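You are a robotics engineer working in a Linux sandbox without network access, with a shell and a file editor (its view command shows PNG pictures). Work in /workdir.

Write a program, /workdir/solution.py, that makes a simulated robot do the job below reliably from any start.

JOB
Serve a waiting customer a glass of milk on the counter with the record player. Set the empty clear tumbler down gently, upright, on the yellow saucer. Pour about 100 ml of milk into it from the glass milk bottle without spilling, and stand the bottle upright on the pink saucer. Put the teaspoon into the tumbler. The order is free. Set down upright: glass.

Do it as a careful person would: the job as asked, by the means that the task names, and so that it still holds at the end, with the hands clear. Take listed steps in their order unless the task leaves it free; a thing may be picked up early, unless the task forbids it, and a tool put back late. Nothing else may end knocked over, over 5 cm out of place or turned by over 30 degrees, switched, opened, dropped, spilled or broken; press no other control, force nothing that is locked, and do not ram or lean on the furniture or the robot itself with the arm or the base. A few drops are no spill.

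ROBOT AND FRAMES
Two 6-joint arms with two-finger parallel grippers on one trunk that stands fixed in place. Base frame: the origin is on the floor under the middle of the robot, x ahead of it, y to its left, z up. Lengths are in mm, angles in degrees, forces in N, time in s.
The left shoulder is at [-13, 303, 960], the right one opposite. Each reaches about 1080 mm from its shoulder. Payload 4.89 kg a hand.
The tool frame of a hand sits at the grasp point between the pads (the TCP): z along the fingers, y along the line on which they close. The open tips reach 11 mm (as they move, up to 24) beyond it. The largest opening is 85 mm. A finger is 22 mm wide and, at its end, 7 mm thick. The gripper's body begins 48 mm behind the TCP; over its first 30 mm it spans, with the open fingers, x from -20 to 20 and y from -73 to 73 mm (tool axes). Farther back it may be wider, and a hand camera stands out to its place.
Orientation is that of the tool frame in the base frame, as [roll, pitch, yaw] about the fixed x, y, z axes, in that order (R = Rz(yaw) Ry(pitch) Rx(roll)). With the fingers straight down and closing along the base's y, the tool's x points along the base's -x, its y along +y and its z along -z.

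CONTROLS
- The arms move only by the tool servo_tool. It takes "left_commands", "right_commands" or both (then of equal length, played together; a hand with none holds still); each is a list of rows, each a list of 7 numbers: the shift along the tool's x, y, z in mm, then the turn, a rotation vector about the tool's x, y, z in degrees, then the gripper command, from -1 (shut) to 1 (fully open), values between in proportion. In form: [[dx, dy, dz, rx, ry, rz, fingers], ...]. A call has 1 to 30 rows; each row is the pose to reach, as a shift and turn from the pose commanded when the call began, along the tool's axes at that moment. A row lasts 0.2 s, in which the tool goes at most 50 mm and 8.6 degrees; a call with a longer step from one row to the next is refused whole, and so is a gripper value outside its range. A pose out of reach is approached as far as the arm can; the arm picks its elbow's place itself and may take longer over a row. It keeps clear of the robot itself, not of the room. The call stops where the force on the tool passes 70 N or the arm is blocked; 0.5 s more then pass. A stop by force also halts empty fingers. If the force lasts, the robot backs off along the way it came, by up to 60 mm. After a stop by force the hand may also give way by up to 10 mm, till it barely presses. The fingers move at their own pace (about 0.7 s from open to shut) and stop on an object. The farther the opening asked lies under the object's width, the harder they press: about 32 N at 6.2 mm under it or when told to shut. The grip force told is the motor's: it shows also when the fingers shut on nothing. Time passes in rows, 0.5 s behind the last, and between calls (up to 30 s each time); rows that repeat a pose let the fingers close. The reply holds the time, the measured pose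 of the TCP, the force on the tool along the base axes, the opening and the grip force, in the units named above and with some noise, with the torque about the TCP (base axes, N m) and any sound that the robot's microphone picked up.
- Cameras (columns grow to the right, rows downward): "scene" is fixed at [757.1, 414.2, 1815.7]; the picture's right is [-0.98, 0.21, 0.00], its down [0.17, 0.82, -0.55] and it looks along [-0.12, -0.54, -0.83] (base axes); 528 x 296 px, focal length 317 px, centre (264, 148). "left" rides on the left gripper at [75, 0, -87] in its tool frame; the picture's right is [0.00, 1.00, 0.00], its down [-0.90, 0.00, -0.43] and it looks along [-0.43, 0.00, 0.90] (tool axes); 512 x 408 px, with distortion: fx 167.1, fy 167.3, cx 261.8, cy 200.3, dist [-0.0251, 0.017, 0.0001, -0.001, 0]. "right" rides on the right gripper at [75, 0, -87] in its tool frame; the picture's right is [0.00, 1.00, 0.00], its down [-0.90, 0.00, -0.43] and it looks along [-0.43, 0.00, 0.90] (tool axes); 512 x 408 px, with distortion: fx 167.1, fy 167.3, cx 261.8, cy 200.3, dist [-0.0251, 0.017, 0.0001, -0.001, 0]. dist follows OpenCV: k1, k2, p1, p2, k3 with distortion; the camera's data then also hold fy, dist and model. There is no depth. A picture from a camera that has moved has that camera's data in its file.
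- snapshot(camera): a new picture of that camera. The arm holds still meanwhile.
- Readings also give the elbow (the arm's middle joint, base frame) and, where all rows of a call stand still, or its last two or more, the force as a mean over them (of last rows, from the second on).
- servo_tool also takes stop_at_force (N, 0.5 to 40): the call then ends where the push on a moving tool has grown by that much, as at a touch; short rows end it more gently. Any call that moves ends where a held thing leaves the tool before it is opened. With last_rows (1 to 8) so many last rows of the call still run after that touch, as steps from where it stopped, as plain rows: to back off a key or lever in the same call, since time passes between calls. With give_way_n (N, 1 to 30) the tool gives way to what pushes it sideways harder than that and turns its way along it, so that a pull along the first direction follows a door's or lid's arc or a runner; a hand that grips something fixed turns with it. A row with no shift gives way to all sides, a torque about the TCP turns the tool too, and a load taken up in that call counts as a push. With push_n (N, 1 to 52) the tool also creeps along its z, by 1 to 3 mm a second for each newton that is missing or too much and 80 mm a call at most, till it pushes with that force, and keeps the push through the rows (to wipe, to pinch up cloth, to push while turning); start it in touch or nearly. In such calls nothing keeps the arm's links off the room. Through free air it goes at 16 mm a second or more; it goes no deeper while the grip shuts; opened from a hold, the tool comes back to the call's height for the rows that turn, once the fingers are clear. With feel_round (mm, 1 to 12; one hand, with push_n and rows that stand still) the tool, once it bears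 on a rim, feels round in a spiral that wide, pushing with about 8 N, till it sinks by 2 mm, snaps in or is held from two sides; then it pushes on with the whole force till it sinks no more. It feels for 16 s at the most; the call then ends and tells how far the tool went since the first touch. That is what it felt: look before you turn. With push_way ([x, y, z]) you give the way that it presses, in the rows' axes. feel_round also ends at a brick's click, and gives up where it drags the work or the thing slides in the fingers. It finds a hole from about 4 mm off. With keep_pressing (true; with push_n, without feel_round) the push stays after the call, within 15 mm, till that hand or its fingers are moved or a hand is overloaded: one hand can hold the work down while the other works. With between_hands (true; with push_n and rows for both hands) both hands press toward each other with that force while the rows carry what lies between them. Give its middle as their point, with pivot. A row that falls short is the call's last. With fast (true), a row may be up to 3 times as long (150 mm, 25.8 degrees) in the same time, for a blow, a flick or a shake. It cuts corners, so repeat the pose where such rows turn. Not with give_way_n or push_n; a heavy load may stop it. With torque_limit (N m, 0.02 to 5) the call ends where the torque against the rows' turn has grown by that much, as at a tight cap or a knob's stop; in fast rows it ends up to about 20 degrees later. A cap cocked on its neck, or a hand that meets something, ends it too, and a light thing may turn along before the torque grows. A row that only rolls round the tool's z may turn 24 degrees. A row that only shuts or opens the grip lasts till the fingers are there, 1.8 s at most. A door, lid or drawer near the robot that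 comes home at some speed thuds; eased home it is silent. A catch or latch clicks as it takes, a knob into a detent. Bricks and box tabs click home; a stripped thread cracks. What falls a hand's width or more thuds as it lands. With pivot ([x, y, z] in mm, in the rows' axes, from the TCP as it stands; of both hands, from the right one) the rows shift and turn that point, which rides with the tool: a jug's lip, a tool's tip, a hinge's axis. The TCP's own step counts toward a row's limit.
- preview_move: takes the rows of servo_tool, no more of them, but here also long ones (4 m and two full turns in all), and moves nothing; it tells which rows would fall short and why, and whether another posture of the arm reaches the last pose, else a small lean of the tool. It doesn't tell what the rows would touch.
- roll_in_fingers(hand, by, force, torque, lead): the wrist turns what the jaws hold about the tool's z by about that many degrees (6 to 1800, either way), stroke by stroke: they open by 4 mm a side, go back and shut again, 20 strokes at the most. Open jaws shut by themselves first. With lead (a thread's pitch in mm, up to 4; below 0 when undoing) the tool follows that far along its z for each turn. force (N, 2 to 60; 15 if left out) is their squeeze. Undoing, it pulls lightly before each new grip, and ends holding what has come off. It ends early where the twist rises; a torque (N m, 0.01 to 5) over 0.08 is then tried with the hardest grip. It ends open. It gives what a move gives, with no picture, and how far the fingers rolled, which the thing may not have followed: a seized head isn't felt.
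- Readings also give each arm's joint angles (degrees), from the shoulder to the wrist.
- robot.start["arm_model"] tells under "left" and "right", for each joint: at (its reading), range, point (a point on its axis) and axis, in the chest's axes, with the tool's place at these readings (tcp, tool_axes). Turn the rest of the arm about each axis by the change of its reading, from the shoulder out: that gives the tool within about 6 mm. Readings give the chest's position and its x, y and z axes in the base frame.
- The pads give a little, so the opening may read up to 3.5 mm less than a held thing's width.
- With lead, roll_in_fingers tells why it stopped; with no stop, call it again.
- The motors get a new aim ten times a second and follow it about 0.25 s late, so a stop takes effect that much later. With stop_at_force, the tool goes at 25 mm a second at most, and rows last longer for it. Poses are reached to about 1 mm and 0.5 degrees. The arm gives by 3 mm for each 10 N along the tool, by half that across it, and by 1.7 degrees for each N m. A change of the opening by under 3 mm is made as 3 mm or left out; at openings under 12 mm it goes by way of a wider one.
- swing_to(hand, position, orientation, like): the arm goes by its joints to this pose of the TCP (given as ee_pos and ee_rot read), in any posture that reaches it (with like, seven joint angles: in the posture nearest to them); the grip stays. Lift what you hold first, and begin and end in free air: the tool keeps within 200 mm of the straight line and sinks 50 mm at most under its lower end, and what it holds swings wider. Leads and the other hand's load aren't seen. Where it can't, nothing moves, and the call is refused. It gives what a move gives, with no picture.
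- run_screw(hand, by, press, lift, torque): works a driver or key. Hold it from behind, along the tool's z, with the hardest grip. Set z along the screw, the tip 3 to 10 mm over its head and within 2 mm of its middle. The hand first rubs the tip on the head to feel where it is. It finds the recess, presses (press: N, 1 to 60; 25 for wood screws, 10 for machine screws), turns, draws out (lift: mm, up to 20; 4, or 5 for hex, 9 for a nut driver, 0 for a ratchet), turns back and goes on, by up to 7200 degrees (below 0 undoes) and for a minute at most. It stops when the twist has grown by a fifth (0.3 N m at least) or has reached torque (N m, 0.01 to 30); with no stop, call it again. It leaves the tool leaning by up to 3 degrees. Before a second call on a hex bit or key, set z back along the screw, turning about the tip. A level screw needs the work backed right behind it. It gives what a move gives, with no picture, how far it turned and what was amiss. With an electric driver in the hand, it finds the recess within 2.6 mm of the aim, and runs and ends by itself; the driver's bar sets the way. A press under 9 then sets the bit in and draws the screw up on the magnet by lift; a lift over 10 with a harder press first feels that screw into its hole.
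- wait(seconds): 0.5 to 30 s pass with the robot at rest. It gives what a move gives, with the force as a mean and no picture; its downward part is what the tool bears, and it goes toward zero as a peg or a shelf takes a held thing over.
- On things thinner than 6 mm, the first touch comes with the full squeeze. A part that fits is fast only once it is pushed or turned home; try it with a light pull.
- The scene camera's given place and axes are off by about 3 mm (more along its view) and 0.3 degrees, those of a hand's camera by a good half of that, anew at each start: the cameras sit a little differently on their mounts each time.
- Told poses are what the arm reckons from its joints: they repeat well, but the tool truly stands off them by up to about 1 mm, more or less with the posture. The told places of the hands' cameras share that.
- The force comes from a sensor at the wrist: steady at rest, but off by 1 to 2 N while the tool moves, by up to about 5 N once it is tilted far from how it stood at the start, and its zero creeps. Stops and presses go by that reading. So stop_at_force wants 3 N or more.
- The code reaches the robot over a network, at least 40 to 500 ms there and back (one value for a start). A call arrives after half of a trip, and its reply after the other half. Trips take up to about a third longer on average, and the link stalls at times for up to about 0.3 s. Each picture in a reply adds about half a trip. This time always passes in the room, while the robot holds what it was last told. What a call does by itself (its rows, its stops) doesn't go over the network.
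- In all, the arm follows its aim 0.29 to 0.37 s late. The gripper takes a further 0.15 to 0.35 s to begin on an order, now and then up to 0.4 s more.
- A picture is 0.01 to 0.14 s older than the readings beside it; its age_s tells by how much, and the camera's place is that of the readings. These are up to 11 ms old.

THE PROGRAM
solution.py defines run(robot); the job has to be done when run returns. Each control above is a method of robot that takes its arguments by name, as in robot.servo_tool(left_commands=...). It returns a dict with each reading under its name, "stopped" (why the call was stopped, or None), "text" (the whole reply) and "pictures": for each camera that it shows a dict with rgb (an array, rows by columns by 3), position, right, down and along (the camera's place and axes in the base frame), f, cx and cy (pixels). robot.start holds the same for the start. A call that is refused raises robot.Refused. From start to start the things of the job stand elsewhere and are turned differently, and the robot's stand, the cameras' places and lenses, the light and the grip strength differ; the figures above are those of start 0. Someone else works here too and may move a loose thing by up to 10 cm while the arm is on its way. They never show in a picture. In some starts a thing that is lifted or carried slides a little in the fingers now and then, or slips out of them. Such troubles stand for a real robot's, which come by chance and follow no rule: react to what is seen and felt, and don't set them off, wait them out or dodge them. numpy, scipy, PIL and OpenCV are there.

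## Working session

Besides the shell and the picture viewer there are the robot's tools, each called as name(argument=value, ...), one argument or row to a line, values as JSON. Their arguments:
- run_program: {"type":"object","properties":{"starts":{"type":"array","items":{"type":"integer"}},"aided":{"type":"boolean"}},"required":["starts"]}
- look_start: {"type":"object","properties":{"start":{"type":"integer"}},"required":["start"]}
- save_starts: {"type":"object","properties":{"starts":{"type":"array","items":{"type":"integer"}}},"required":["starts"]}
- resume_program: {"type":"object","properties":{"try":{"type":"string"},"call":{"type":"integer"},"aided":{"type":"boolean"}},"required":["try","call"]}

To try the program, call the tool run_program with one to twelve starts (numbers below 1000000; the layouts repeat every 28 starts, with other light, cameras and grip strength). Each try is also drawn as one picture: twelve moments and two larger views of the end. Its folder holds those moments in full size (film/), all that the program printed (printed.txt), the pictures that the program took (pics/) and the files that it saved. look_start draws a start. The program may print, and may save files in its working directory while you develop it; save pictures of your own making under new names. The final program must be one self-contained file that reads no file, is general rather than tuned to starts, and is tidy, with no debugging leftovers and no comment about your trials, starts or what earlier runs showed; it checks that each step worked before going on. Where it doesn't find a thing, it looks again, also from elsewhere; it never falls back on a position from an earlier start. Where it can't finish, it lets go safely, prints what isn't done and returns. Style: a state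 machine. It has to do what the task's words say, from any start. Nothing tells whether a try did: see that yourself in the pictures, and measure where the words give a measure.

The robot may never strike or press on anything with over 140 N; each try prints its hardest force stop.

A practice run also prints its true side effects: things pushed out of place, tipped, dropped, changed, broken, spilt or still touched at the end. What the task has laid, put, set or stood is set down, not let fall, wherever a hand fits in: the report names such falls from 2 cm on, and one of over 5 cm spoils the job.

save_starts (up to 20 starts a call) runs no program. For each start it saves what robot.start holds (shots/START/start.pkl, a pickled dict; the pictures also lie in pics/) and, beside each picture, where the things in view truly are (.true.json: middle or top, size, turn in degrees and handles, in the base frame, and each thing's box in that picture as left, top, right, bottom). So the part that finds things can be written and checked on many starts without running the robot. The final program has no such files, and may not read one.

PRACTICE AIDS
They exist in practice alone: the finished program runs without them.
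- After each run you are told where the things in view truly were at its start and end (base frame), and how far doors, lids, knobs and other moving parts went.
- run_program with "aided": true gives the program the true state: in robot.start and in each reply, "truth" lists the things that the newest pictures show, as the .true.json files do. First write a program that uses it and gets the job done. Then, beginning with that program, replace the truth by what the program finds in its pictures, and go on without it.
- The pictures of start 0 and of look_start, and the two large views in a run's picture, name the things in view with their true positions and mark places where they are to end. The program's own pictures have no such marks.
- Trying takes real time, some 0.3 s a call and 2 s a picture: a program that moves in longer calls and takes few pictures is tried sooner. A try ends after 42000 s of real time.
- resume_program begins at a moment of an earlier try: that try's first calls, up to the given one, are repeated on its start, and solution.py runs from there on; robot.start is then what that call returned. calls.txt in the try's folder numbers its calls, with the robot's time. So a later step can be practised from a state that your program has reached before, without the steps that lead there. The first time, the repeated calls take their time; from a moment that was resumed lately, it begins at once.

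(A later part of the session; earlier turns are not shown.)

```bash
cd /workdir/dev; cat src/50_job.py
```

```text
# ---------------------------------------------------------------- the job

AIMED_ML, ENOUGH_ML = 100.0, 88.0
MOST_ML = 520.0                  # the bottle holds no more than this
GRIP_WIDTHS = {"glass": (58, 76), "bottle": (44, 83), "spoon": (1, 18)}
# How far a load may have moved in the fingers (see slid) and still be worked with.
FIRM_HOLD = {"glass": (12, 10, 7), "bottle": (12, 10, 7), "spoon": (30, 10, 75)}
LOST_HOLD = (45.0, 0.0, 0.0)     # what is assumed of a held load that isn't recognised
PARKING = Pose(np.array([400.0, 390.0, 1270.0]), aim(-45, 50))
MOST_SETBACKS, MOST_TIPPINGS = 12, 7


class Job:
    """The state machine. Each state is a method that returns the next state, or None at the end.

    find_room -> survey -> choose -> take_glass -> place_glass -> choose
                                  -> take_bottle -> (pour ->) place_bottle -> choose
                                  -> take_spoon -> place_spoon -> (check_spoon ->) choose
                                  -> shift_glass or shift_spoon -> survey
                                  -> finish
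    A setback in any state leads to recover and a new survey; a setback there leads to let_go.
    After too many setbacks the machine ends, with empty hands.
    """

    def __init__(self, robot):
        self.robot = robot
        self.right, self.left = Hand(robot, "right"), Hand(robot, "left")
        self.counter = None
        self.things = {}             # what stands or lies on the counter, by name
        self.load = None             # what the right hand holds, as last seen
        self.as_taken = None         # how it sat in the fingers when they shut
        self.taken_at = None         # where the hand was then
        self.slide = np.zeros(3)     # how it has moved in them since
        self.milk = 0.0              # ml in the glass
        self.full = None             # ml seen in the bottle when it was last taken
        self.kept = MOST_ML          # the most that it still holds, going by how far it was tipped
        self.spoon_in = False
        self.surveys = self.tippings = self.setbacks = 0

    def run(self):
        state = self.find_room
        while state:
            try:
                state = state()
            except (Setback, self.robot.Refused) as setback:
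                print(f"{state.__name__}: {setback}")
                self.setbacks += 1
                ends = state in (self.find_room, self.finish, self.let_go)
                state = None if ends else self.let_go if state == self.recover else self.recover
        left_over = self.not_done()
        print("Not done: " + "; ".join(left_over) if left_over else f"Served, with {self.milk:.0f} ml of milk.")

    # ------------------------------------------------------------ what is known

    def stands_on(self, name, saucer):
        return (name in self.things and saucer in self.things and not lies(self.things[name])
                and apart(self.things[name].p, self.things[saucer].p) < 14)

    def poured(self):
        return self.milk > ENOUGH_ML

    def holds(self):
        least, most = GRIP_WIDTHS[self.load.name] if self.load else (0, 0)
        return least < self.right.opening < most

    def not_done(self):
        steps = [(self.stands_on("glass", "yellow saucer"), "the tumbler isn't on the yellow saucer"),
                 (self.poured(), f"only {self.milk:.0f} ml of milk are poured"),
                 (self.stands_on("bottle", "pink saucer"), "the bottle isn't on the pink saucer"),
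                 (self.spoon_in, "the teaspoon isn't in the tumbler"),
                 (not self.holds(), "the hand has found no safe place for what it holds")]
        return [text for done, text in steps if not done]

    def space(self):
        return Space(self.counter, self.things, "right", self.right.posture, self.right.opening, self.load)

    # ------------------------------------------------------------ looking

    def view(self, camera, picture):
        blockers = [hand.balls(own_camera=hand.name == camera) for hand in (self.right, self.left)]
        if self.counter:
            blockers.append(self.counter.blockers())
        for hand in (self.right, self.left):
            if hand.name == camera:
                picture = {**picture, "position": picture["position"] + hand.pose.R @ hand.camera_shift}
        return View(picture, np.vstack(blockers))

    def look(self, *cameras):
        return [self.view(camera, self.robot.snapshot(camera=camera)["pictures"][camera])
                for camera in cameras]

    def find_again(self, name, views, weight=0.4):
        """Update a thing's place from new pictures; returns how far it was off.

        Where the old place and the new one agree, the new one counts with a given weight.
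        """
        before = self.things[name]
        if name == "spoon":
            found = find_spoon(views, self.counter, middle_of(before))
        elif lies(before):
            found = find_fallen_glass(views, self.counter, before)
        else:
            found = find_round(name, views, self.counter, self.things, before.p, self.milk)
        if found is None:
            raise Setback(f"the {name} isn't where it was")
        off = max(apart(found.p, before.p), apart(middle_of(found), middle_of(before)))
        self.things[name] = found if off > 8 else shifted(found, (1 - weight) * (before.p - found.p))
        return off

    def check_grip(self):
        if self.load and not self.holds():
            raise Setback(f"the {self.load.name} isn't in the hand")

    def see_load(self, view):
        """Update how the load sits in the fingers; returns how far its foot has moved.

        A bottle that hangs by its neck stays plumb and has no room to slide.
        """
        self.check_grip()
        if np.linalg.norm(self.as_taken.p) > NECK_HEIGHT:
            return 0.0
        slide = find_slide(self.as_taken, view, self.right.pose)
        self.slide = np.array(LOST_HOLD) if slide is None else slide
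        places, turns = slid(self.as_taken, self.slide[None])
        before, self.load = self.load, self.load._replace(p=places[0], R=turns[0])
        return float(np.linalg.norm(self.load.p - before.p))

    def check_hold(self):
        if (np.abs(self.slide) > FIRM_HOLD[self.load.name]).any():
            raise Setback(f"the {self.load.name} has slid in the fingers")

    # ------------------------------------------------------------ moving

    def travel(self, goal):
        route = self.space().route(self.right.pose, goal)
        if route is None:
            raise Setback("there is no free way")
        self.right.move(*route, step=20.0 if self.load else 42.0)
        self.check_grip()

    def first_reachable(self, options, pose_of=lambda option: option):
        space = self.space()
        for option in islice(options, 12):
            if space.route(self.right.pose, pose_of(option)):
                return option
        raise Setback("there is no room for the hand")

    def take_posture(self, posture):
        if self.right.posture != posture:
            self.travel(free_air(self.counter, self.right.posture))
            self.right.swing(free_air(self.counter, posture), posture)

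    def rise_and_unwind(self):
        """Raise the hand, point its fingers down, and turn the wrist to the middle of its range."""
        high = turning_point(self.space(), self.right.pose)
        self.travel(high)
        self.right.move(unwound(high))
        self.check_grip()

    def wind_for(self, pose):
        """Go high over a place with the fingers down, and turn the wrist there as a pose needs it."""
        high = turning_point(self.space(), pose)
        self.travel(unwound(high))
        self.right.move(high)

    def withdraw(self):
        """Open the empty hand, and draw it back and up, clear of whatever may stand about it."""
        self.right.set_opening(self.right.opening + 20)
        space, pose = self.space(), self.right.pose
        way_back = space.least(pose, backed(pose, 60)) > min(space.least(pose), LEAST_ROOM) - 2
        if way_back and pose.p[2] < TOP + 240:
            self.right.move(backed(pose, 60), step=14.0)
        if self.right.wound:
            self.rise_and_unwind()
        high = Pose(at(self.right.pose.p, max(self.right.pose.p[2], TOP + 270)), self.right.pose.R)
        self.travel(self.first_reachable(shifted(high, far * space.inward(high)) for far in (0, 60, 150, 280)))

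    # ------------------------------------------------------------ taking and putting

    def line_up(self, name, plan):
        """Bring the open hand before a thing and look at it; returns the grasp that fits what is seen."""
        for _ in range(4):
            grasps = plan(self.counter, self.things)
            if not grasps:
                raise Setback(f"there is no room to grasp the {name}")
            self.take_posture(grasps[0].posture)
            self.right.set_opening(grasps[0].opening)
            if lies(self.things[name]):
                self.wind_for(grasps[0].pose)
            grasp = self.first_reachable(grasps, lambda option: backed(option.pose, option.standoff))
            self.travel(backed(grasp.pose, grasp.standoff))
            relation = holding(name, self.things[name], grasp.pose)
            for _ in range(3):
                view, = self.look("right")
                off = self.find_again(name, [view], weight=1.0)
                if off > 12:
                    break
                if name == "bottle":
                    self.full = milk_in(name, view, self.things[name]) or self.full
                pose = tool_for(relation, self.things[name])
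                self.right.move(backed(pose, grasp.standoff))
                if off < 4:
                    return pose
        raise Setback(f"the {name} doesn't stay in one place")

    def grip(self, name, plan):
        pose = self.line_up(name, plan)
        if name == "spoon":
            self.right.move(backed(pose, 24), step=14.0)
            if not self.right.feel_toward(backed(pose, -6), 4.0):
                raise Setback("the fingers didn't reach the counter")
        elif self.right.feel_toward(pose, 9.0, step=5.0):
            raise Setback(f"the fingers met something on their way round the {name}")
        self.right.set_opening(0)
        self.taken_at, self.slide = self.right.pose, np.zeros(3)
        self.load = self.as_taken = centred(holding(name, self.things.pop(name), self.taken_at))
        self.check_grip()

    def take(self, name, plan):
        from_above = lies(self.things[name])
        self.grip(name, plan)
        self.right.move(lifted(self.right.pose), step=8.0)
        if from_above:
            self.rise_and_unwind()
        self.see_load(*self.look("right"))
        self.check_hold()

    def draw_along(self, name, pinches, plan):
        """Pinch a lying thing and draw it, just clear of the counter, to where a plan finds a grasp."""
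        self.grip(name, pinches)
        start = shifted(self.taken_at, 4 * UP)
        goal, self.load = draw_free(self.space(), start, plan), None
        if goal is None:
            raise Setback(f"there is no room to draw the {name} free")
        self.right.move(start, goal, shifted(goal, -2 * UP), step=6.0, swing=4.0)
        self.withdraw()

    def lower_until_touch(self, lowest):
        """Lower the hand until it is stopped twice at one height."""
        for attempt in range(5):
            height = self.right.pose.p[2]
            if not self.right.feel_toward(lowest, 4.0, step=1.6):
                break
            self.check_grip()
            if attempt and height - self.right.pose.p[2] < 1.2:
                return
        raise Setback(f"the {self.load.name} found nothing to rest on")

    def carry_over(self, feet):
        """Bring the load just over the first of some places where it can be stood; returns that place."""
        space, pose = self.space(), self.right.pose
        options = ((foot, shifted(goal, HOVER[self.load.name] * UP)) for foot in feet
                   for goal in set_downs(space, pose, foot)[:12 if len(feet) == 1 else 3])
        foot, over = self.first_reachable(options, lambda option: option[1])
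        self.travel(over)
        return foot

    def put_down(self, foot):
        """Stand the load, which hangs just over a place, there; let go and draw back."""
        name, goal = self.load.name, upright_at(self.load, self.right.pose, foot)
        self.right.move(shifted(goal, HOVER[name] * UP), step=8.0, swing=3.0)
        self.lower_until_touch(shifted(goal, -(10 + max(self.slide[0], 0)) * UP))
        if self.right.pose.p[2] > goal.p[2] + 10:
            self.see_load(*self.look("right"))
            if thing_at(self.load, self.right.pose).p[2] > foot[2] + 10:
                self.right.move(shifted(self.right.pose, 25 * UP), step=8.0)
                raise Setback(f"something is in the way under the {name}")
        self.right.set_opening(min(self.right.opening + 20, FULL_OPENING))
        self.things[name], self.load = standing(foot), None
        self.right.move(backed(self.right.pose, 75), step=15.0)

    def put_on(self, saucer):
        name = self.load.name
        for _ in range(5):
            self.carry_over([at(self.things[saucer].p, TOP + SEATS[name])])
            views = self.look("right", "left", "scene")
            if max(self.see_load(views[0]), self.find_again(saucer, views)) < 6:
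                break
        else:
            raise Setback(f"the {saucer} doesn't stay in one place")
        self.put_down(at(self.things[saucer].p, TOP + SEATS[name]))
        views = self.look("right", "left", "scene")
        self.find_again(saucer, views)
        self.find_again(name, views)
        if not self.stands_on(name, saucer):
            raise Setback(f"the {name} isn't in the middle of the {saucer}")

    def put_back(self):
        """Lay the spoon where it was taken, or stand another load on the nearest free place."""
        if self.load.name == "spoon":
            if self.right.pose.p[2] > TOP + 100:
                self.wind_for(self.taken_at)
                self.travel(backed(self.taken_at, 80))
            self.right.feel_toward(backed(self.taken_at, 1), 4.0, step=4.0)
            self.load = None
            return
        here = thing_at(self.load, self.right.pose).p
        feet = free_places(self.space(), here) or [at(thing_at(self.as_taken, self.taken_at).p, TOP)]
        for _ in range(3):
            foot = self.carry_over(feet)
            if self.see_load(*self.look("right")) < 6:
                break
        self.put_down(foot)

    def face_with_spoon(self):
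        """Hold the spoon where the camera sees the glass beside it; returns the pose that stands it inside."""
        for _ in range(4):
            space, glass = self.space(), self.things["glass"]
            plans = ((goal, pose) for goal in spoon_insertions(space, glass)
                     for pose in spoon_viewpoints(space, glass, goal)[:2])
            goal, viewpoint = self.first_reachable(plans, lambda plan: plan[1])
            self.travel(viewpoint)
            view, = self.look("right")
            tip = thing_at(self.load, goal).p - glass.p
            moved = self.see_load(view)
            self.check_hold()
            if self.find_again("glass", [view]) > 8:
                raise Setback("the glass has been moved")
            if moved < 20:
                return shifted(goal, self.things["glass"].p + tip - thing_at(self.load, goal).p)
        raise Setback("the spoon doesn't keep still in the fingers")

    # ------------------------------------------------------------ pouring

    def face_glass(self):
        """Hold the bottle where the camera sees the glass beside it; returns the way to pour from there."""
        for _ in range(4):
            plans = pour_plans(self.space(), self.things["glass"])
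            pour, viewpoint = self.first_reachable(plans, lambda plan: plan[1])
            self.travel(viewpoint)
            view, = self.look("right")
            self.see_load(view)
            if self.find_again("glass", [view]) < 8:
                self.see_level(view)
                return pour
        raise Setback("the glass doesn't stay in one place")

    def see_level(self, view):
        """Update the ml in the glass from its level, once the bottle has been tipped over it."""
        seen = milk_in("glass", view, self.things["glass"]) if self.kept < MOST_ML else None
        if seen:
            self.milk = (seen + self.milk) / 2 if abs(seen - self.milk) < 20 else seen

    def tip(self, pour, content):
        """Tip the bottle, which holds so many ml, over the glass until that has enough; right it again."""
        hand, glass, load = self.right, self.things["glass"], self.load

        def tilt_to(tilt, step, rise=0.0):
            now = np.degrees(np.arccos(np.clip(thing_at(load, hand.pose).R[2, 2], -1, 1)))
            tilts = np.linspace(now, tilt, int(abs(tilt - now) / step) + 2)[1:]
            hand.move(*[shifted(pour_pose(load, glass, pour, each), rise * UP) for each in tilts], step=25.0)

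        gauge = Gauge(self.milk + content, known=bool(self.full or self.milk))
        tilt = tilt_keeping(content + 2 * HOLDBACK_ML)
        try:
            tilt_to(tilt - 7, 4.0)
            self.see_load(*self.look("right"))
            self.check_hold()
            load, slide = self.load, self.slide[0]
            tilt_to(tilt, 1.0)
            while (last := tilt_keeping(gauge.total - AIMED_ML)) > tilt + 0.05:
                tilt = min(tilt + 0.6, last)
                self.kept = content = min(content, kept_at(tilt))
                tilt_to(tilt, 0.3)
                view, = self.look("right")
                gauge.update(view, glass, content)
                if gauge.known:
                    self.milk = max(gauge.total - content, 0.0)
                self.see_load(view)
                if abs(self.slide[0] - slide) > 10:
                    raise Setback("the bottle has slid in the fingers")
            hand.wait(5.0)
            tilt_to(tilt - 12, 6.0)
            hand.wait(1.5)
        except Setback:
            tilt_to(0, 4.0, rise=50.0)
            raise
        tilt_to(0, 4.0)

    # ------------------------------------------------------------ states

    def find_room(self):
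        pictures = self.robot.start["pictures"]
        for hand in (self.right, self.left):
            hand.camera_shift = camera_shift(self.view(hand.name, pictures[hand.name]), hand.pose)
        self.counter = find_counter([self.view(camera, picture) for camera, picture in pictures.items()])
        for yaw in (0, 30, -20):
            self.left.move(Pose(PARKING.p, turn(UP, yaw) @ PARKING.R))
            self.counter = self.counter or find_counter(self.look("right", "left", "scene"))
            if self.counter:
                return self.survey
        raise Setback("the counter isn't seen")

    def survey(self):
        self.take_posture(WRIST_UNDER)
        self.right.set_opening(FULL_OPENING)
        views, found = [], {}
        for pose in survey_poses(self.counter, self.surveys):
            if self.space().route(self.right.pose, pose):
                self.travel(pose)
                views += self.look("right")
        if not self.surveys:
            self.counter = refine_counter(views, self.counter, 12, 1.5)
        self.surveys += 1
        views += self.look("left", "scene")
        for name in (*SAUCERS, "bottle", "glass"):
            toppled = name == "glass" and self.setbacks and find_fallen_glass(views, self.counter)
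            self.milk = 0.0 if toppled else self.milk
            covered = name in SAUCERS and (self.stands_on("glass", name) or self.stands_on("bottle", name))
            near = self.things[name].p if covered else None
            found[name] = toppled or find_round(name, views, self.counter, found, near, self.milk)
            if found[name] is None:
                raise Setback(f"the {name} isn't seen")
            self.things[name] = found[name]
        spoon = None if self.spoon_in else find_spoon(views, self.counter)
        if spoon is None and not self.poured():
            raise Setback("the spoon isn't seen")
        self.things["spoon"] = spoon or standing(found["glass"].p)
        return self.choose if spoon or self.spoon_in else self.check_spoon

    def choose(self):
        if not self.stands_on("glass", "yellow saucer"):
            if glass_grasps(self.counter, self.things, WANTED_ROOM / 2):
                return self.take_glass
            if not self.stands_on("bottle", "pink saucer"):
                return self.take_bottle
            hemmed_in = lies(self.things["glass"]) and not glass_grasps(self.counter, self.things)
            return self.shift_glass if hemmed_in else self.take_glass
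        if not (self.poured() and self.stands_on("bottle", "pink saucer")):
            return self.take_bottle
        if self.spoon_in:
            return self.finish
        return self.take_spoon if spoon_grasps(self.counter, self.things) else self.shift_spoon

    def shift_glass(self):
        self.draw_along("glass", glass_pinches, glass_grasps)
        return self.survey

    def take_glass(self):
        self.take("glass", glass_grasps)
        return self.place_glass

    def place_glass(self):
        self.put_on("yellow saucer")
        return self.choose

    def take_bottle(self):
        to_pour = self.stands_on("glass", "yellow saucer") and not self.poured()
        by_body = to_pour and (self.stands_on("bottle", "pink saucer")
                               or body_grasps(self.counter, self.things, WANTED_ROOM / 2))
        self.take("bottle", body_grasps if by_body else neck_grasps)
        return self.pour if by_body else self.place_bottle

    def pour(self):
        pour, viewpoint = self.face_glass(), self.right.pose
        if self.poured():
            return self.place_bottle
        self.check_hold()
        content = min(self.kept, self.full or MOST_ML)
        self.tippings += 1
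        if self.tippings > MOST_TIPPINGS or content < AIMED_ML - self.milk + HOLDBACK_ML:
            self.setbacks = MOST_SETBACKS
            raise Setback("the bottle doesn't give enough milk")
        self.tip(pour, content)
        self.travel(viewpoint)
        view, = self.look("right")
        self.see_load(view)
        self.see_level(view)
        return self.place_bottle if self.poured() else self.pour

    def place_bottle(self):
        self.put_on("pink saucer")
        return self.choose

    def shift_spoon(self):
        self.draw_along("spoon", spoon_pinches, spoon_grasps)
        return self.survey

    def take_spoon(self):
        self.take("spoon", spoon_grasps)
        return self.place_spoon

    def place_spoon(self):
        goal = self.face_with_spoon()
        over = over_glass(self.load, self.things["glass"], goal)
        self.right.move(Pose(at(self.right.pose.p, over.p[2]), goal.R), over, step=25.0)
        self.check_grip()
        self.right.feel_toward(shifted(goal, -3 * UP), 3.0, step=4.0)
        if self.holds() and self.right.pose.p[2] > goal.p[2] + 15:
            self.right.move(over, step=12.0)
            raise Setback("the spoon was stopped over the bottom of the glass")
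        self.right.set_opening(30.0)
        self.things["spoon"], self.load = standing(self.things["glass"].p), None
        self.right.move(backed(self.right.pose, 70), step=14.0)
        self.spoon_in = handle_shows(*self.look("right"), self.things["glass"], share=0.75)
        return self.choose if self.spoon_in else self.check_spoon

    def check_spoon(self):
        for pose in close_viewpoints(self.space(), self.things["glass"])[:3]:
            self.travel(pose)
            self.spoon_in = handle_shows(*self.look("right"), self.things["glass"])
            if self.spoon_in:
                return self.choose
        raise Setback("the spoon isn't seen in the glass")

    def recover(self):
        if self.holds():
            self.put_back()
        self.load = None
        self.withdraw()
        return self.survey if self.setbacks < MOST_SETBACKS else None

    def let_go(self):
        """With no way planned, lower the load where it is and feel the way back from it."""
        hand = self.right
        if self.holds():
            held = thing_at(self.load, hand.pose)
            if not self.counter.bare(held.p, 45):
                raise Setback(f"there is no free counter under the {self.load.name}")
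            if self.load.name != "spoon":
                hand.feel_toward(upright_at(self.load, hand.pose, held.p), 9.0, step=5.0)
            hand.feel_toward(Pose(at(hand.pose.p, TOP), hand.pose.R), 4.0, step=3.0)
            hand.set_opening(hand.opening + 20)
        self.load = None
        hand.feel_toward(backed(hand.pose, 70), 9.0, step=5.0)
        hand.feel_toward(Pose(at(hand.pose.p, TOP + 270), hand.pose.R), 9.0, step=5.0)
        return self.survey if self.setbacks < MOST_SETBACKS else None

    def finish(self):
        self.withdraw()
        return None


def run(robot):
    Job(robot).run()
```

```bash
cd /workdir/dev; cat src/30_plan.py
```

```text
# ---------------------------------------------------------------- planning

Grasp = namedtuple("Grasp", "pose posture opening standoff")
WANTED_ROOM = 22.0                       # routes keep this much room where they can
LEAST_ROOM = 4.0
SPOON_OPENING = 28.0
HOVER = {"glass": 30.0, "bottle": 42.0}  # how high over its place a load is looked at


def body_of(name):
    """Balls around a thing that can be carried, in its own frame."""
    if name == "spoon":
        return np.vstack([chain([0, 0, 15], [0, 0, 32], 15, 2), chain([0, 0, 55], [0, 0, 132], 8, 7)])
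    (_, foot), (height, lip) = PROFILES[name][0], PROFILES[name][-1]
    heights = np.arange(foot, height - lip + 10, 18)
    core = np.column_stack([0 * heights, 0 * heights, heights, radius_of(name, heights)])
    edges = np.vstack([ring(foot - 5, 10) + 6 * UP, ring(lip - 5, 10) + (height - 6) * UP])
    return np.vstack([core, np.column_stack([edges, np.full(len(edges), 6.0)])])


def posts_of(name, thing):
    """Upright cylinders around a thing where it stands or lies."""
    x, y, z = thing.p
    if lies(thing):
        spots, radius, height = ((18, 52, 86, 120), 20, 15) if name == "spoon" else ((22, 68), 44, 72)
        return [[*(thing.p + spot * thing.R[:, 2])[:2], radius, TOP, TOP + height] for spot in spots]
    if name == "spoon":
        return [[x, y, 60, z, z + SPOON_LENGTH]]
    if name in SAUCERS:
        return [[x, y, SAUCER_RADIUS, TOP, TOP + SAUCER_HEIGHT]]
    if name == "glass":
        return [[x, y, 36, z, z + GLASS_HEIGHT]]
    return [[x, y, 40, z, z + 128], [x, y, 35, z, z + 150], [x, y, 28, z, z + BOTTLE_HEIGHT]]


class Space:
    """The room that one arm has, with a given opening and load, among the furniture and things."""

    def __init__(self, counter, things, hand, posture, opening, load=None):
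        self.counter, self.things, self.hand, self.posture = counter, things, hand, posture
        self.opening, self.load = opening, load
        self.tool = hand_balls(opening)
        if load:
            self.tool = np.vstack([self.tool, carry(body_of(load.name), load.p, load.R)])
        posts = [post for name, thing in things.items() for post in posts_of(name, thing)]
        self.posts = np.array(posts + [[0, 0, 0, 0, 0]], float)

    def without(self, *names, load=None):
        """The same space with some things, which are about to be touched, left out."""
        things = {name: thing for name, thing in self.things.items() if name not in names}
        return Space(self.counter, things, self.hand, self.posture, self.opening, load)

    def room(self, poses):
        """The least gap at each pose; far below zero where the arm doesn't reach."""
        p, R = np.array([pose.p for pose in poses]), np.array([pose.R for pose in poses])
        _, reached, arm = solve_arm(self.hand, p, R, self.posture)
        room = np.full(len(poses), -1e3)
        if reached.any():
            balls = np.concatenate([arm[reached], carry(self.tool, p[reached], R[reached])], -2)
            room[reached] = np.minimum(self.counter.gaps(balls), post_gaps(balls, self.posts)).min(-1)
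        return room

    def least(self, *stops):
        """The least gap on straight ways through some poses."""
        return self.room([stops[0]] + along(stops, 15, 5)).min()

    def hidden(self, pose, glass):
        """The share of the glass that the hand's camera can't see from a pose."""
        points = np.vstack([ring(33, 8) + height * UP for height in (0, 40, GLASS_HEIGHT)])
        sights = (glass.p + points - pose.p) @ pose.R - CAMERA
        near = self.tool[np.linalg.norm(self.tool[:, :3] - CAMERA, axis=1) > 45]
        covered = free_lengths(CAMERA, unit(sights), near) < np.linalg.norm(sights, axis=1)
        return np.mean(covered | (unit(sights) @ CAMERA_AXIS < 0.6))

    def inward(self, pose):
        return unit((SHOULDER[self.hand] - pose.p) * [1, 1, 0])

    def route(self, start, goal):
        """The stops of a short way with enough room, without the start; None if there is none."""
        start_room, goal_room = np.maximum(self.room([start, goal]), -30)
        if goal_room < LEAST_ROOM - 2:
            return None

        def slack(a, b):
            poses = between(a, b, 15, 5)
            places = np.array([pose.p for pose in poses])
            needed = np.minimum(start_room + 0.1 * np.linalg.norm(places - start.p, axis=1),
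                                goal_room + 0.1 * np.linalg.norm(places - goal.p, axis=1))
            return (self.room(poses) - np.minimum(needed - 2, WANTED_ROOM)).min()

        def exits(pose):
            ways = [UP * 0] + [self.inward(pose) * d for d in (60, 150, 280)]
            ways += [-unit(pose.R[:, 2] * [1, 1, 0] + 1e-6) * d for d in (70, 150)]
            stops = [shifted(pose, way + UP * h) for way in ways for h in (0, 50, 110, 180)]
            return [(stop, slack(pose, stop) if i else 0.0) for i, stop in enumerate(stops)]

        def length(option):
            stops = [start, option[0][0], option[1][0], goal]
            return sum(np.linalg.norm(b.p - a.p) for a, b in zip(stops, stops[1:]))

        if slack(start, goal) >= 0:
            return [goal]
        best_slack, best = -0.6 * WANTED_ROOM, None
        arrivals = exits(goal)
        for (a, leaving), (b, arriving) in sorted(((a, b) for a in exits(start) for b in arrivals), key=length):
            if min(leaving, arriving) > best_slack:
                spare = min(leaving, arriving, slack(a, b))
                if spare > best_slack and self.least(a, b, goal) > min(start_room, LEAST_ROOM) - 2:
                    best_slack, best = spare, [a, b, goal]
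                if best_slack >= 0:
                    break
        return best


def ranked(options):
    """Of (room, cost, option) triples the options with enough room, the best first."""
    usable = [(min(room, WANTED_ROOM) - cost, i, option)
              for i, (room, cost, option) in enumerate(options) if room >= LEAST_ROOM]
    return [option for _, _, option in sorted(usable, reverse=True)]


def yaws_toward(point, step=5):
    """Tool yaws for reaching a point with the right arm, each with a cost for how awkward it is."""
    straight = bearing(point - SHOULDER["right"])
    return [(straight + off, abs(off + 8) / 12) for off in np.arange(-60, 61, step)]


def lifted(pose, by=28.0):
    """The pose raised, and drawn in a little so that a stretched arm can follow."""
    return shifted(pose, by * (UP + 0.3 * unit((SHOULDER["right"] - pose.p) * [1, 1, 0])))


def unwound(pose):
    """The hand, whose fingers point straight down, turned to the middle of the wrist's range."""
    roll = solve_arm("right", *pose, WRIST_UNDER)[0][5]
    return Pose(pose.p, turn(UP, roll) @ pose.R)


def turning_point(space, pose):
    """The hand with its fingers straight down, high near a pose, where the wrist can turn.

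    A load is kept well over free counter, from where it can be picked up again.
    """
    high = Pose(at(pose.p, max(pose.p[2], TOP + 225)), tipping(pose.R[:, 2], -UP) @ pose.R)
    places = free_places(space, pose.p + 90 * heading(space.counter.yaw))[:3] if space.load else []
    places += [high.p + far * space.inward(high) for far in (0, 60, 120, 200)]
    return max((Pose(at(place, high.p[2]), high.R) for place in places),
               key=lambda option: min(space.least(option, unwound(option)), WANTED_ROOM))


def grasps_on(name, counter, things, posture, opening, standoff, choices, least, step=5):
    """Ranked grasps on a standing thing; choices are (pitch, height, short of the axis, cost)."""
    space = Space(counter, things, "right", posture, opening).without(name)
    foot, axis, options = things[name].p, things[name].R[:, 2], []
    for yaw, awkward in yaws_toward(foot, step):
        for pitch, height, short, cost in choices:
            R = aim(yaw, pitch, 0 if posture == WRIST_UNDER else 180)
            pose = Pose(foot + height * axis - short * heading(yaw), R)
            room = space.least(backed(pose, standoff), pose, lifted(pose))
            if room >= least:
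                options.append((room, awkward + cost, Grasp(pose, posture, opening, standoff)))
    return ranked(options)


def wall_grasps(counter, things, heights, slants, least):
    """Ranked grasps from above round the fallen glass; with a slant over zero they point toward its foot."""
    foot, axis, options = things["glass"].p, things["glass"].R[:, 2], []
    space = Space(counter, things, "right", WRIST_UNDER, FULL_OPENING).without("glass")
    for height, slant, lean, twist in combinations(heights, slants, [0, -10, 10, -19, 19], [0, -8, 8]):
        R = turn(axis, lean) @ aim(bearing(axis) + twist, 90 + slant)
        pose = backed(Pose(foot + height * axis, R), abs(lean) / 5)
        room = space.least(backed(pose, 80), pose, lifted(pose))
        if room >= least and space.least(turning_point(space, pose), backed(pose, 80)) >= least:
            options.append((room, abs(twist) / 2 + abs(slant - slants[0]) / 4,
                            Grasp(pose, WRIST_UNDER, FULL_OPENING, 80)))
    return ranked(options)


def glass_grasps(counter, things, least=LEAST_ROOM):
    """Grasps near the rim, by which the glass can be stood down."""
    if lies(things["glass"]):
        return wall_grasps(counter, things, [68], (37, 24, 30, 45), least)
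    choices = [(pitch, 71, 0, abs(pitch - 50) / 10) for pitch in (35, 43, 50, 60, 72)]
    return grasps_on("glass", counter, things, WRIST_UNDER, FULL_OPENING, 80, choices, least)


def glass_pinches(counter, things):
    """Grasps at any slant, fit only for drawing the fallen glass along."""
    return wall_grasps(counter, things, (25, 55), (0, 20, -20, -35, -50, 50), LEAST_ROOM / 2)


def body_grasps(counter, things, least=LEAST_ROOM):
    """Level grasps round the bottle's body, fit for pouring."""
    choices = [(10, 88, 3, 0), (0, 88, 2, 1), (0, 100, 2, 2), (10, 100, 3, 1), (18, 102, 4, 3)]
    return grasps_on("bottle", counter, things, WRIST_OVER, FULL_OPENING, 70, choices, least)


def neck_grasps(counter, things):
    """Grasps by the neck, which reach farther and over other things, fit only for carrying."""
    choices = [(pitch, NECK_HEIGHT + (11 + short * np.sin(np.radians(pitch))) / np.cos(np.radians(pitch)),
                short, (abs(pitch - 30) + short ** 2) / 10)
               for pitch in (15, 21, 30, 40) for short in (-2, 2, 6, 10)]
    return (grasps_on("bottle", counter, things, WRIST_UNDER, 74.0, 60, choices[::4], WANTED_ROOM / 2)
            or grasps_on("bottle", counter, things, WRIST_UNDER, 63.0, 60, choices, LEAST_ROOM, 1.5))


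def handle_grasps(counter, things, least, from_ends, twists, slants=(0,), leans=(0,)):
    """Ranked grasps on the spoon's handle from above; untwisted, the bowl is on the camera's side."""
    spoon, axis, options = things["spoon"], things["spoon"].R[:, 2], []
    under = [saucer for saucer in SAUCERS if apart(things[saucer].p, middle_of(spoon)) < SAUCER_RADIUS]
    space = Space(counter, things, "right", WRIST_UNDER, SPOON_OPENING).without("spoon", *under)
    for from_end, twist, slant, lean in combinations(from_ends, twists, slants, leans):
        R = turn(axis, lean) @ aim(bearing(axis) + twist, 90 + slant)
        spot = at(spoon.p + (SPOON_LENGTH - from_end) * axis, TOP + abs(R[2, 1]) * (SPOON_OPENING / 2 + 7))
        pose = Pose(spot - R @ [-9 * np.sign(slant), 0, finger_tips(SPOON_OPENING)], R)
        room = space.least(backed(pose, 80), backed(pose, 12))
        if room >= least and counter.to_own(spot)[0] > 0 and solve_arm("right", *pose, WRIST_UNDER)[1]:
            options.append((room, abs((twist + 90) % 180 - 90) / 2 + abs(from_end - from_ends[0]) ** 0.6,
                            Grasp(pose, WRIST_UNDER, SPOON_OPENING, 80)))
    return ranked(options)


def spoon_grasps(counter, things, least=LEAST_ROOM):
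    """Grasps near the handle's end, fit for the glass; none where a saucer's rim may hold that end down."""
    end = things["spoon"].p + SPOON_LENGTH * things["spoon"].R[:, 2]
    if min(apart(end, things[saucer].p) for saucer in SAUCERS) < SAUCER_RADIUS - 3:
        return []
    return handle_grasps(counter, things, least, (26, 20, 32), (0, -5, 5, -10, 10, -15, 15))


def spoon_pinches(counter, things):
    """Grasps anywhere on the handle, as upright as there is room for, fit only for drawing the spoon along."""
    pinches = partial(handle_grasps, counter, things, LEAST_ROOM)
    anywhere, twists = (50, 6, 20, 35, 65, 80, 92), (0, -20, 20, 180, 160, -160)
    return (pinches(anywhere, twists) or pinches(anywhere, twists, slants=(-30, 30))
            or pinches((50, 35, 65, 80), twists, slants=(0, -30, 30), leans=(-12, 12))
            or pinches((60, 40, 80), twists, leans=(-22, 22)))


def draw_free(space, pose, plan):
    """The pose to which a pinched thing is drawn over the counter, so that a plan finds a grasp; or None."""
    name = space.load.name
    options = combinations([25, 50, 80, 120, 170, 240], np.arange(0, 360, 20), np.arange(-120, 121, 30))
    for far, way, twist in sorted(options, key=lambda option: option[0] + abs(option[2])):
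        goal = Pose(pose.p + far * heading(way), turn(UP, twist) @ pose.R)
        path = [thing_at(space.load, each) for each in [pose, *between(pose, goal, 8, 5)]]
        balls = np.array([carry(body_of(name), *thing) for thing in path])
        balls[..., 2] = np.maximum(balls[..., 2], TOP + 3 + balls[..., 3])
        gaps = np.minimum(space.counter.gaps(balls), post_gaps(balls, space.posts))
        if ((gaps > np.minimum(gaps[0], 2) - 2).all() and space.counter.bare(balls[-1, :, :3], 25).all()
                and post_gaps(balls[-1], space.posts).min() > 12
                and space.without().least(shifted(pose, 6 * UP), shifted(goal, 6 * UP), backed(goal, 60)) > 0
                and plan(space.counter, {**space.things, name: path[-1]}, WANTED_ROOM / 2)):
            return goal
    return None


def upright_at(load, pose, foot):
    """The tool pose, facing as pose does, that stands the load upright with its foot at a point."""
    held = thing_at(load, pose)
    return tool_for(load, Pose(foot, tipping(held.R[:, 2], UP) @ held.R))


def set_downs(space, pose, foot):
    """Ranked tool poses that stand the load upright with its foot at a point."""
    load, options = space.load, []
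    start = upright_at(load, pose, foot)
    under = [saucer for saucer in SAUCERS if apart(space.things[saucer].p, foot) < SAUCER_RADIUS]
    empty = Space(space.counter, space.things, "right", space.posture, FULL_OPENING)
    laden = space.without(*under, load=load)
    for yaw, awkward in yaws_toward(foot):
        goal = upright_at(load, Pose(foot, turn(UP, yaw - bearing(start.R[:, 2])) @ start.R), foot)
        room = min(empty.least(backed(goal, 80), goal),
                   laden.least(shifted(goal, HOVER[load.name] * UP)))
        options.append((room, awkward, goal))
    return ranked(options)


def free_places(space, near):
    """Places on the counter within easy reach and clear of all else, the nearest to a point first."""
    places = search_area(space.counter, None, 40).reshape(-1, 3)
    balls = np.column_stack([places + 5 * UP, np.full(len(places), 60.0)])
    handy = space.counter.to_own(places)[:, 0] < 390
    clear = space.counter.bare(places, 70) & (post_gaps(balls, space.posts) > 0)
    return sorted(places[handy & clear], key=partial(apart, near))


Pour = namedtuple("Pour", "yaw side")    # the way the fingers point; +1 tips to their left, -1 right
POUR_TILTS = np.arange(0, 101, 5.0)


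def pour_pose(load, glass, pour, tilt):
    """The tool pose with the bottle tilted, its lip over the glass and its neck clear of the rim."""
    way = heading(pour.yaw + 90 * pour.side)
    forward = unit(load.R[2] * [1, 1, 0])
    upright = turn(UP, pour.yaw - bearing(forward))
    R = turn(np.cross(UP, way), tilt) @ upright
    lip = BOTTLE_HEIGHT * UP + radius_of("bottle", BOTTLE_HEIGHT) * (upright.T @ way)
    short = np.interp(tilt, [0, 35, 60, 70], [70, 34, 5, -6])
    above = np.interp(tilt, [0, 35, 60, 70, 80, 90], [130, 104, 55, 33, 22, 15])
    return tool_for(load, Pose(glass.p + (GLASS_HEIGHT + above) * UP - short * way - R @ lip, R))


def pours(space, glass):
    """Ranked ways to tip the held bottle over the glass."""
    others, arm_only = space.without("glass", load=space.load), space.without()
    options = []
    for yaw, awkward in yaws_toward(glass.p):
        for side in (1, -1):
            poses = [pour_pose(space.load, glass, Pour(yaw, side), tilt) for tilt in POUR_TILTS]
            room = min(others.room(poses).min(), arm_only.room(poses).min())
            options.append((room, awkward + (side < 0), Pour(yaw, side)))
    return ranked(options)


def level_viewpoints(space, glass, pour, most_hidden):
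    """Ranked poses with the bottle upright, from which the camera sees the glass beside it."""
    upright, options = pour_pose(space.load, glass, pour, 0), []
    for back, aside, rise in combinations([100, 130, 160, 70], [80, 60, 40], [-10, 10, 40, 70]):
        pose = shifted(upright, rise * UP - back * heading(pour.yaw) - aside * heading(pour.yaw + 90 * pour.side))
        hidden = space.hidden(pose, glass)
        if hidden <= most_hidden:
            options.append((space.least(pose, upright), (rise + abs(back - 100) - aside) / 12 + 50 * hidden, pose))
    return ranked(options)


def pour_plans(space, glass):
    """Ways to pour, each with a viewpoint; those with a clear view of the glass come first."""
    ways = pours(space, glass)
    return ((pour, pose) for most_hidden in (0.1, 1.0) for pour in ways
            for pose in level_viewpoints(space, glass, pour, most_hidden)[:2])


SPOON_DROP = 115.0                       # the spoon is lowered into the glass from this high


def over_glass(load, glass, goal):
    """The pose from which the spoon is lowered to a goal: its tip is over the middle of the glass."""
    return shifted(goal, at(glass.p - thing_at(load, goal).p, SPOON_DROP))


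def spoon_insertions(space, glass):
    """Ranked tool poses that stand the held spoon, leaning a little, on the bottom of the glass."""
    options = []
    empty = Space(space.counter, space.things, "right", space.posture, 30.0)
    for yaw, awkward in yaws_toward(glass.p):
        for pitch in (20, 25, 30, 45, 60):
            R = aim(yaw, pitch)
            handle = R @ space.load.R[:, 2]
            if handle[2] > np.cos(np.radians(33)):
                goal = Pose(glass.p + at(-30 * handle, FLOORS["glass"]) - R @ space.load.p, R)
                room = empty.least(backed(goal, 60), goal, over_glass(space.load, glass, goal))
                options.append((room + 6, awkward + abs(pitch - 22) / 3, goal))
    return ranked(options)


def spoon_viewpoints(space, glass, goal):
    """Ranked poses short of an insertion, from which the camera sees the glass beside the spoon."""
    forward, over, options = unit(goal.R[:, 2] * [1, 1, 0]), over_glass(space.load, glass, goal), []
    for back, aside, rise in combinations([70, 100, 40], [55, -55, 75, -75], [50, 80, SPOON_DROP]):
        pose = shifted(goal, rise * UP - back * forward + aside * np.cross(UP, forward))
        cost = (rise + abs(back - 70) + abs(aside)) / 12 + 50 * space.hidden(pose, glass)
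        options.append((space.least(pose, Pose(at(pose.p, over.p[2]), goal.R), over), cost, pose))
    return ranked(options)


def close_viewpoints(space, glass):
    """Ranked poses, well apart, from which the empty hand's camera sees into the glass from close by."""
    poses = [(backed(Pose(glass.p + 160 * UP, aim(yaw, 20)), 60), awkward)
             for yaw, awkward in yaws_toward(glass.p, 30)]
    return ranked((space.least(pose), awkward, pose) for pose, awkward in poses)


def free_air(counter, posture):
    """A pose well clear of the furniture, where the right wrist may change its posture."""
    yaw = bearing(counter.to_base([*TAP, 0]) - SHOULDER["right"])
    R = aim(yaw - 20, 40) if posture == WRIST_UNDER else aim(yaw - 20, 15, 180)
    wrist = SHOULDER["right"] + 370 * heading(yaw - 8) + (350 if posture == WRIST_UNDER else 290) * UP
    return Pose(wrist + TOOL * R[:, 2], R)


def survey_poses(counter, attempt):
    """Poses above all loose things from which the right camera sees the free part of the counter."""
    offset = [[0, 0, 0], [-45, -50, -10], [-25, 45, 15]][attempt % 3]
    return [Pose(counter.to_base(np.add([x, y, z], offset)), aim(counter.yaw + yaw, pitch))
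            for x, y, z, yaw, pitch in [(60, -400, 1190, 10, 68), (265, -330, 1160, 12, 55),
                                        (255, -150, 1160, -5, 55), (70, -90, 1190, 15, 68)]]
```

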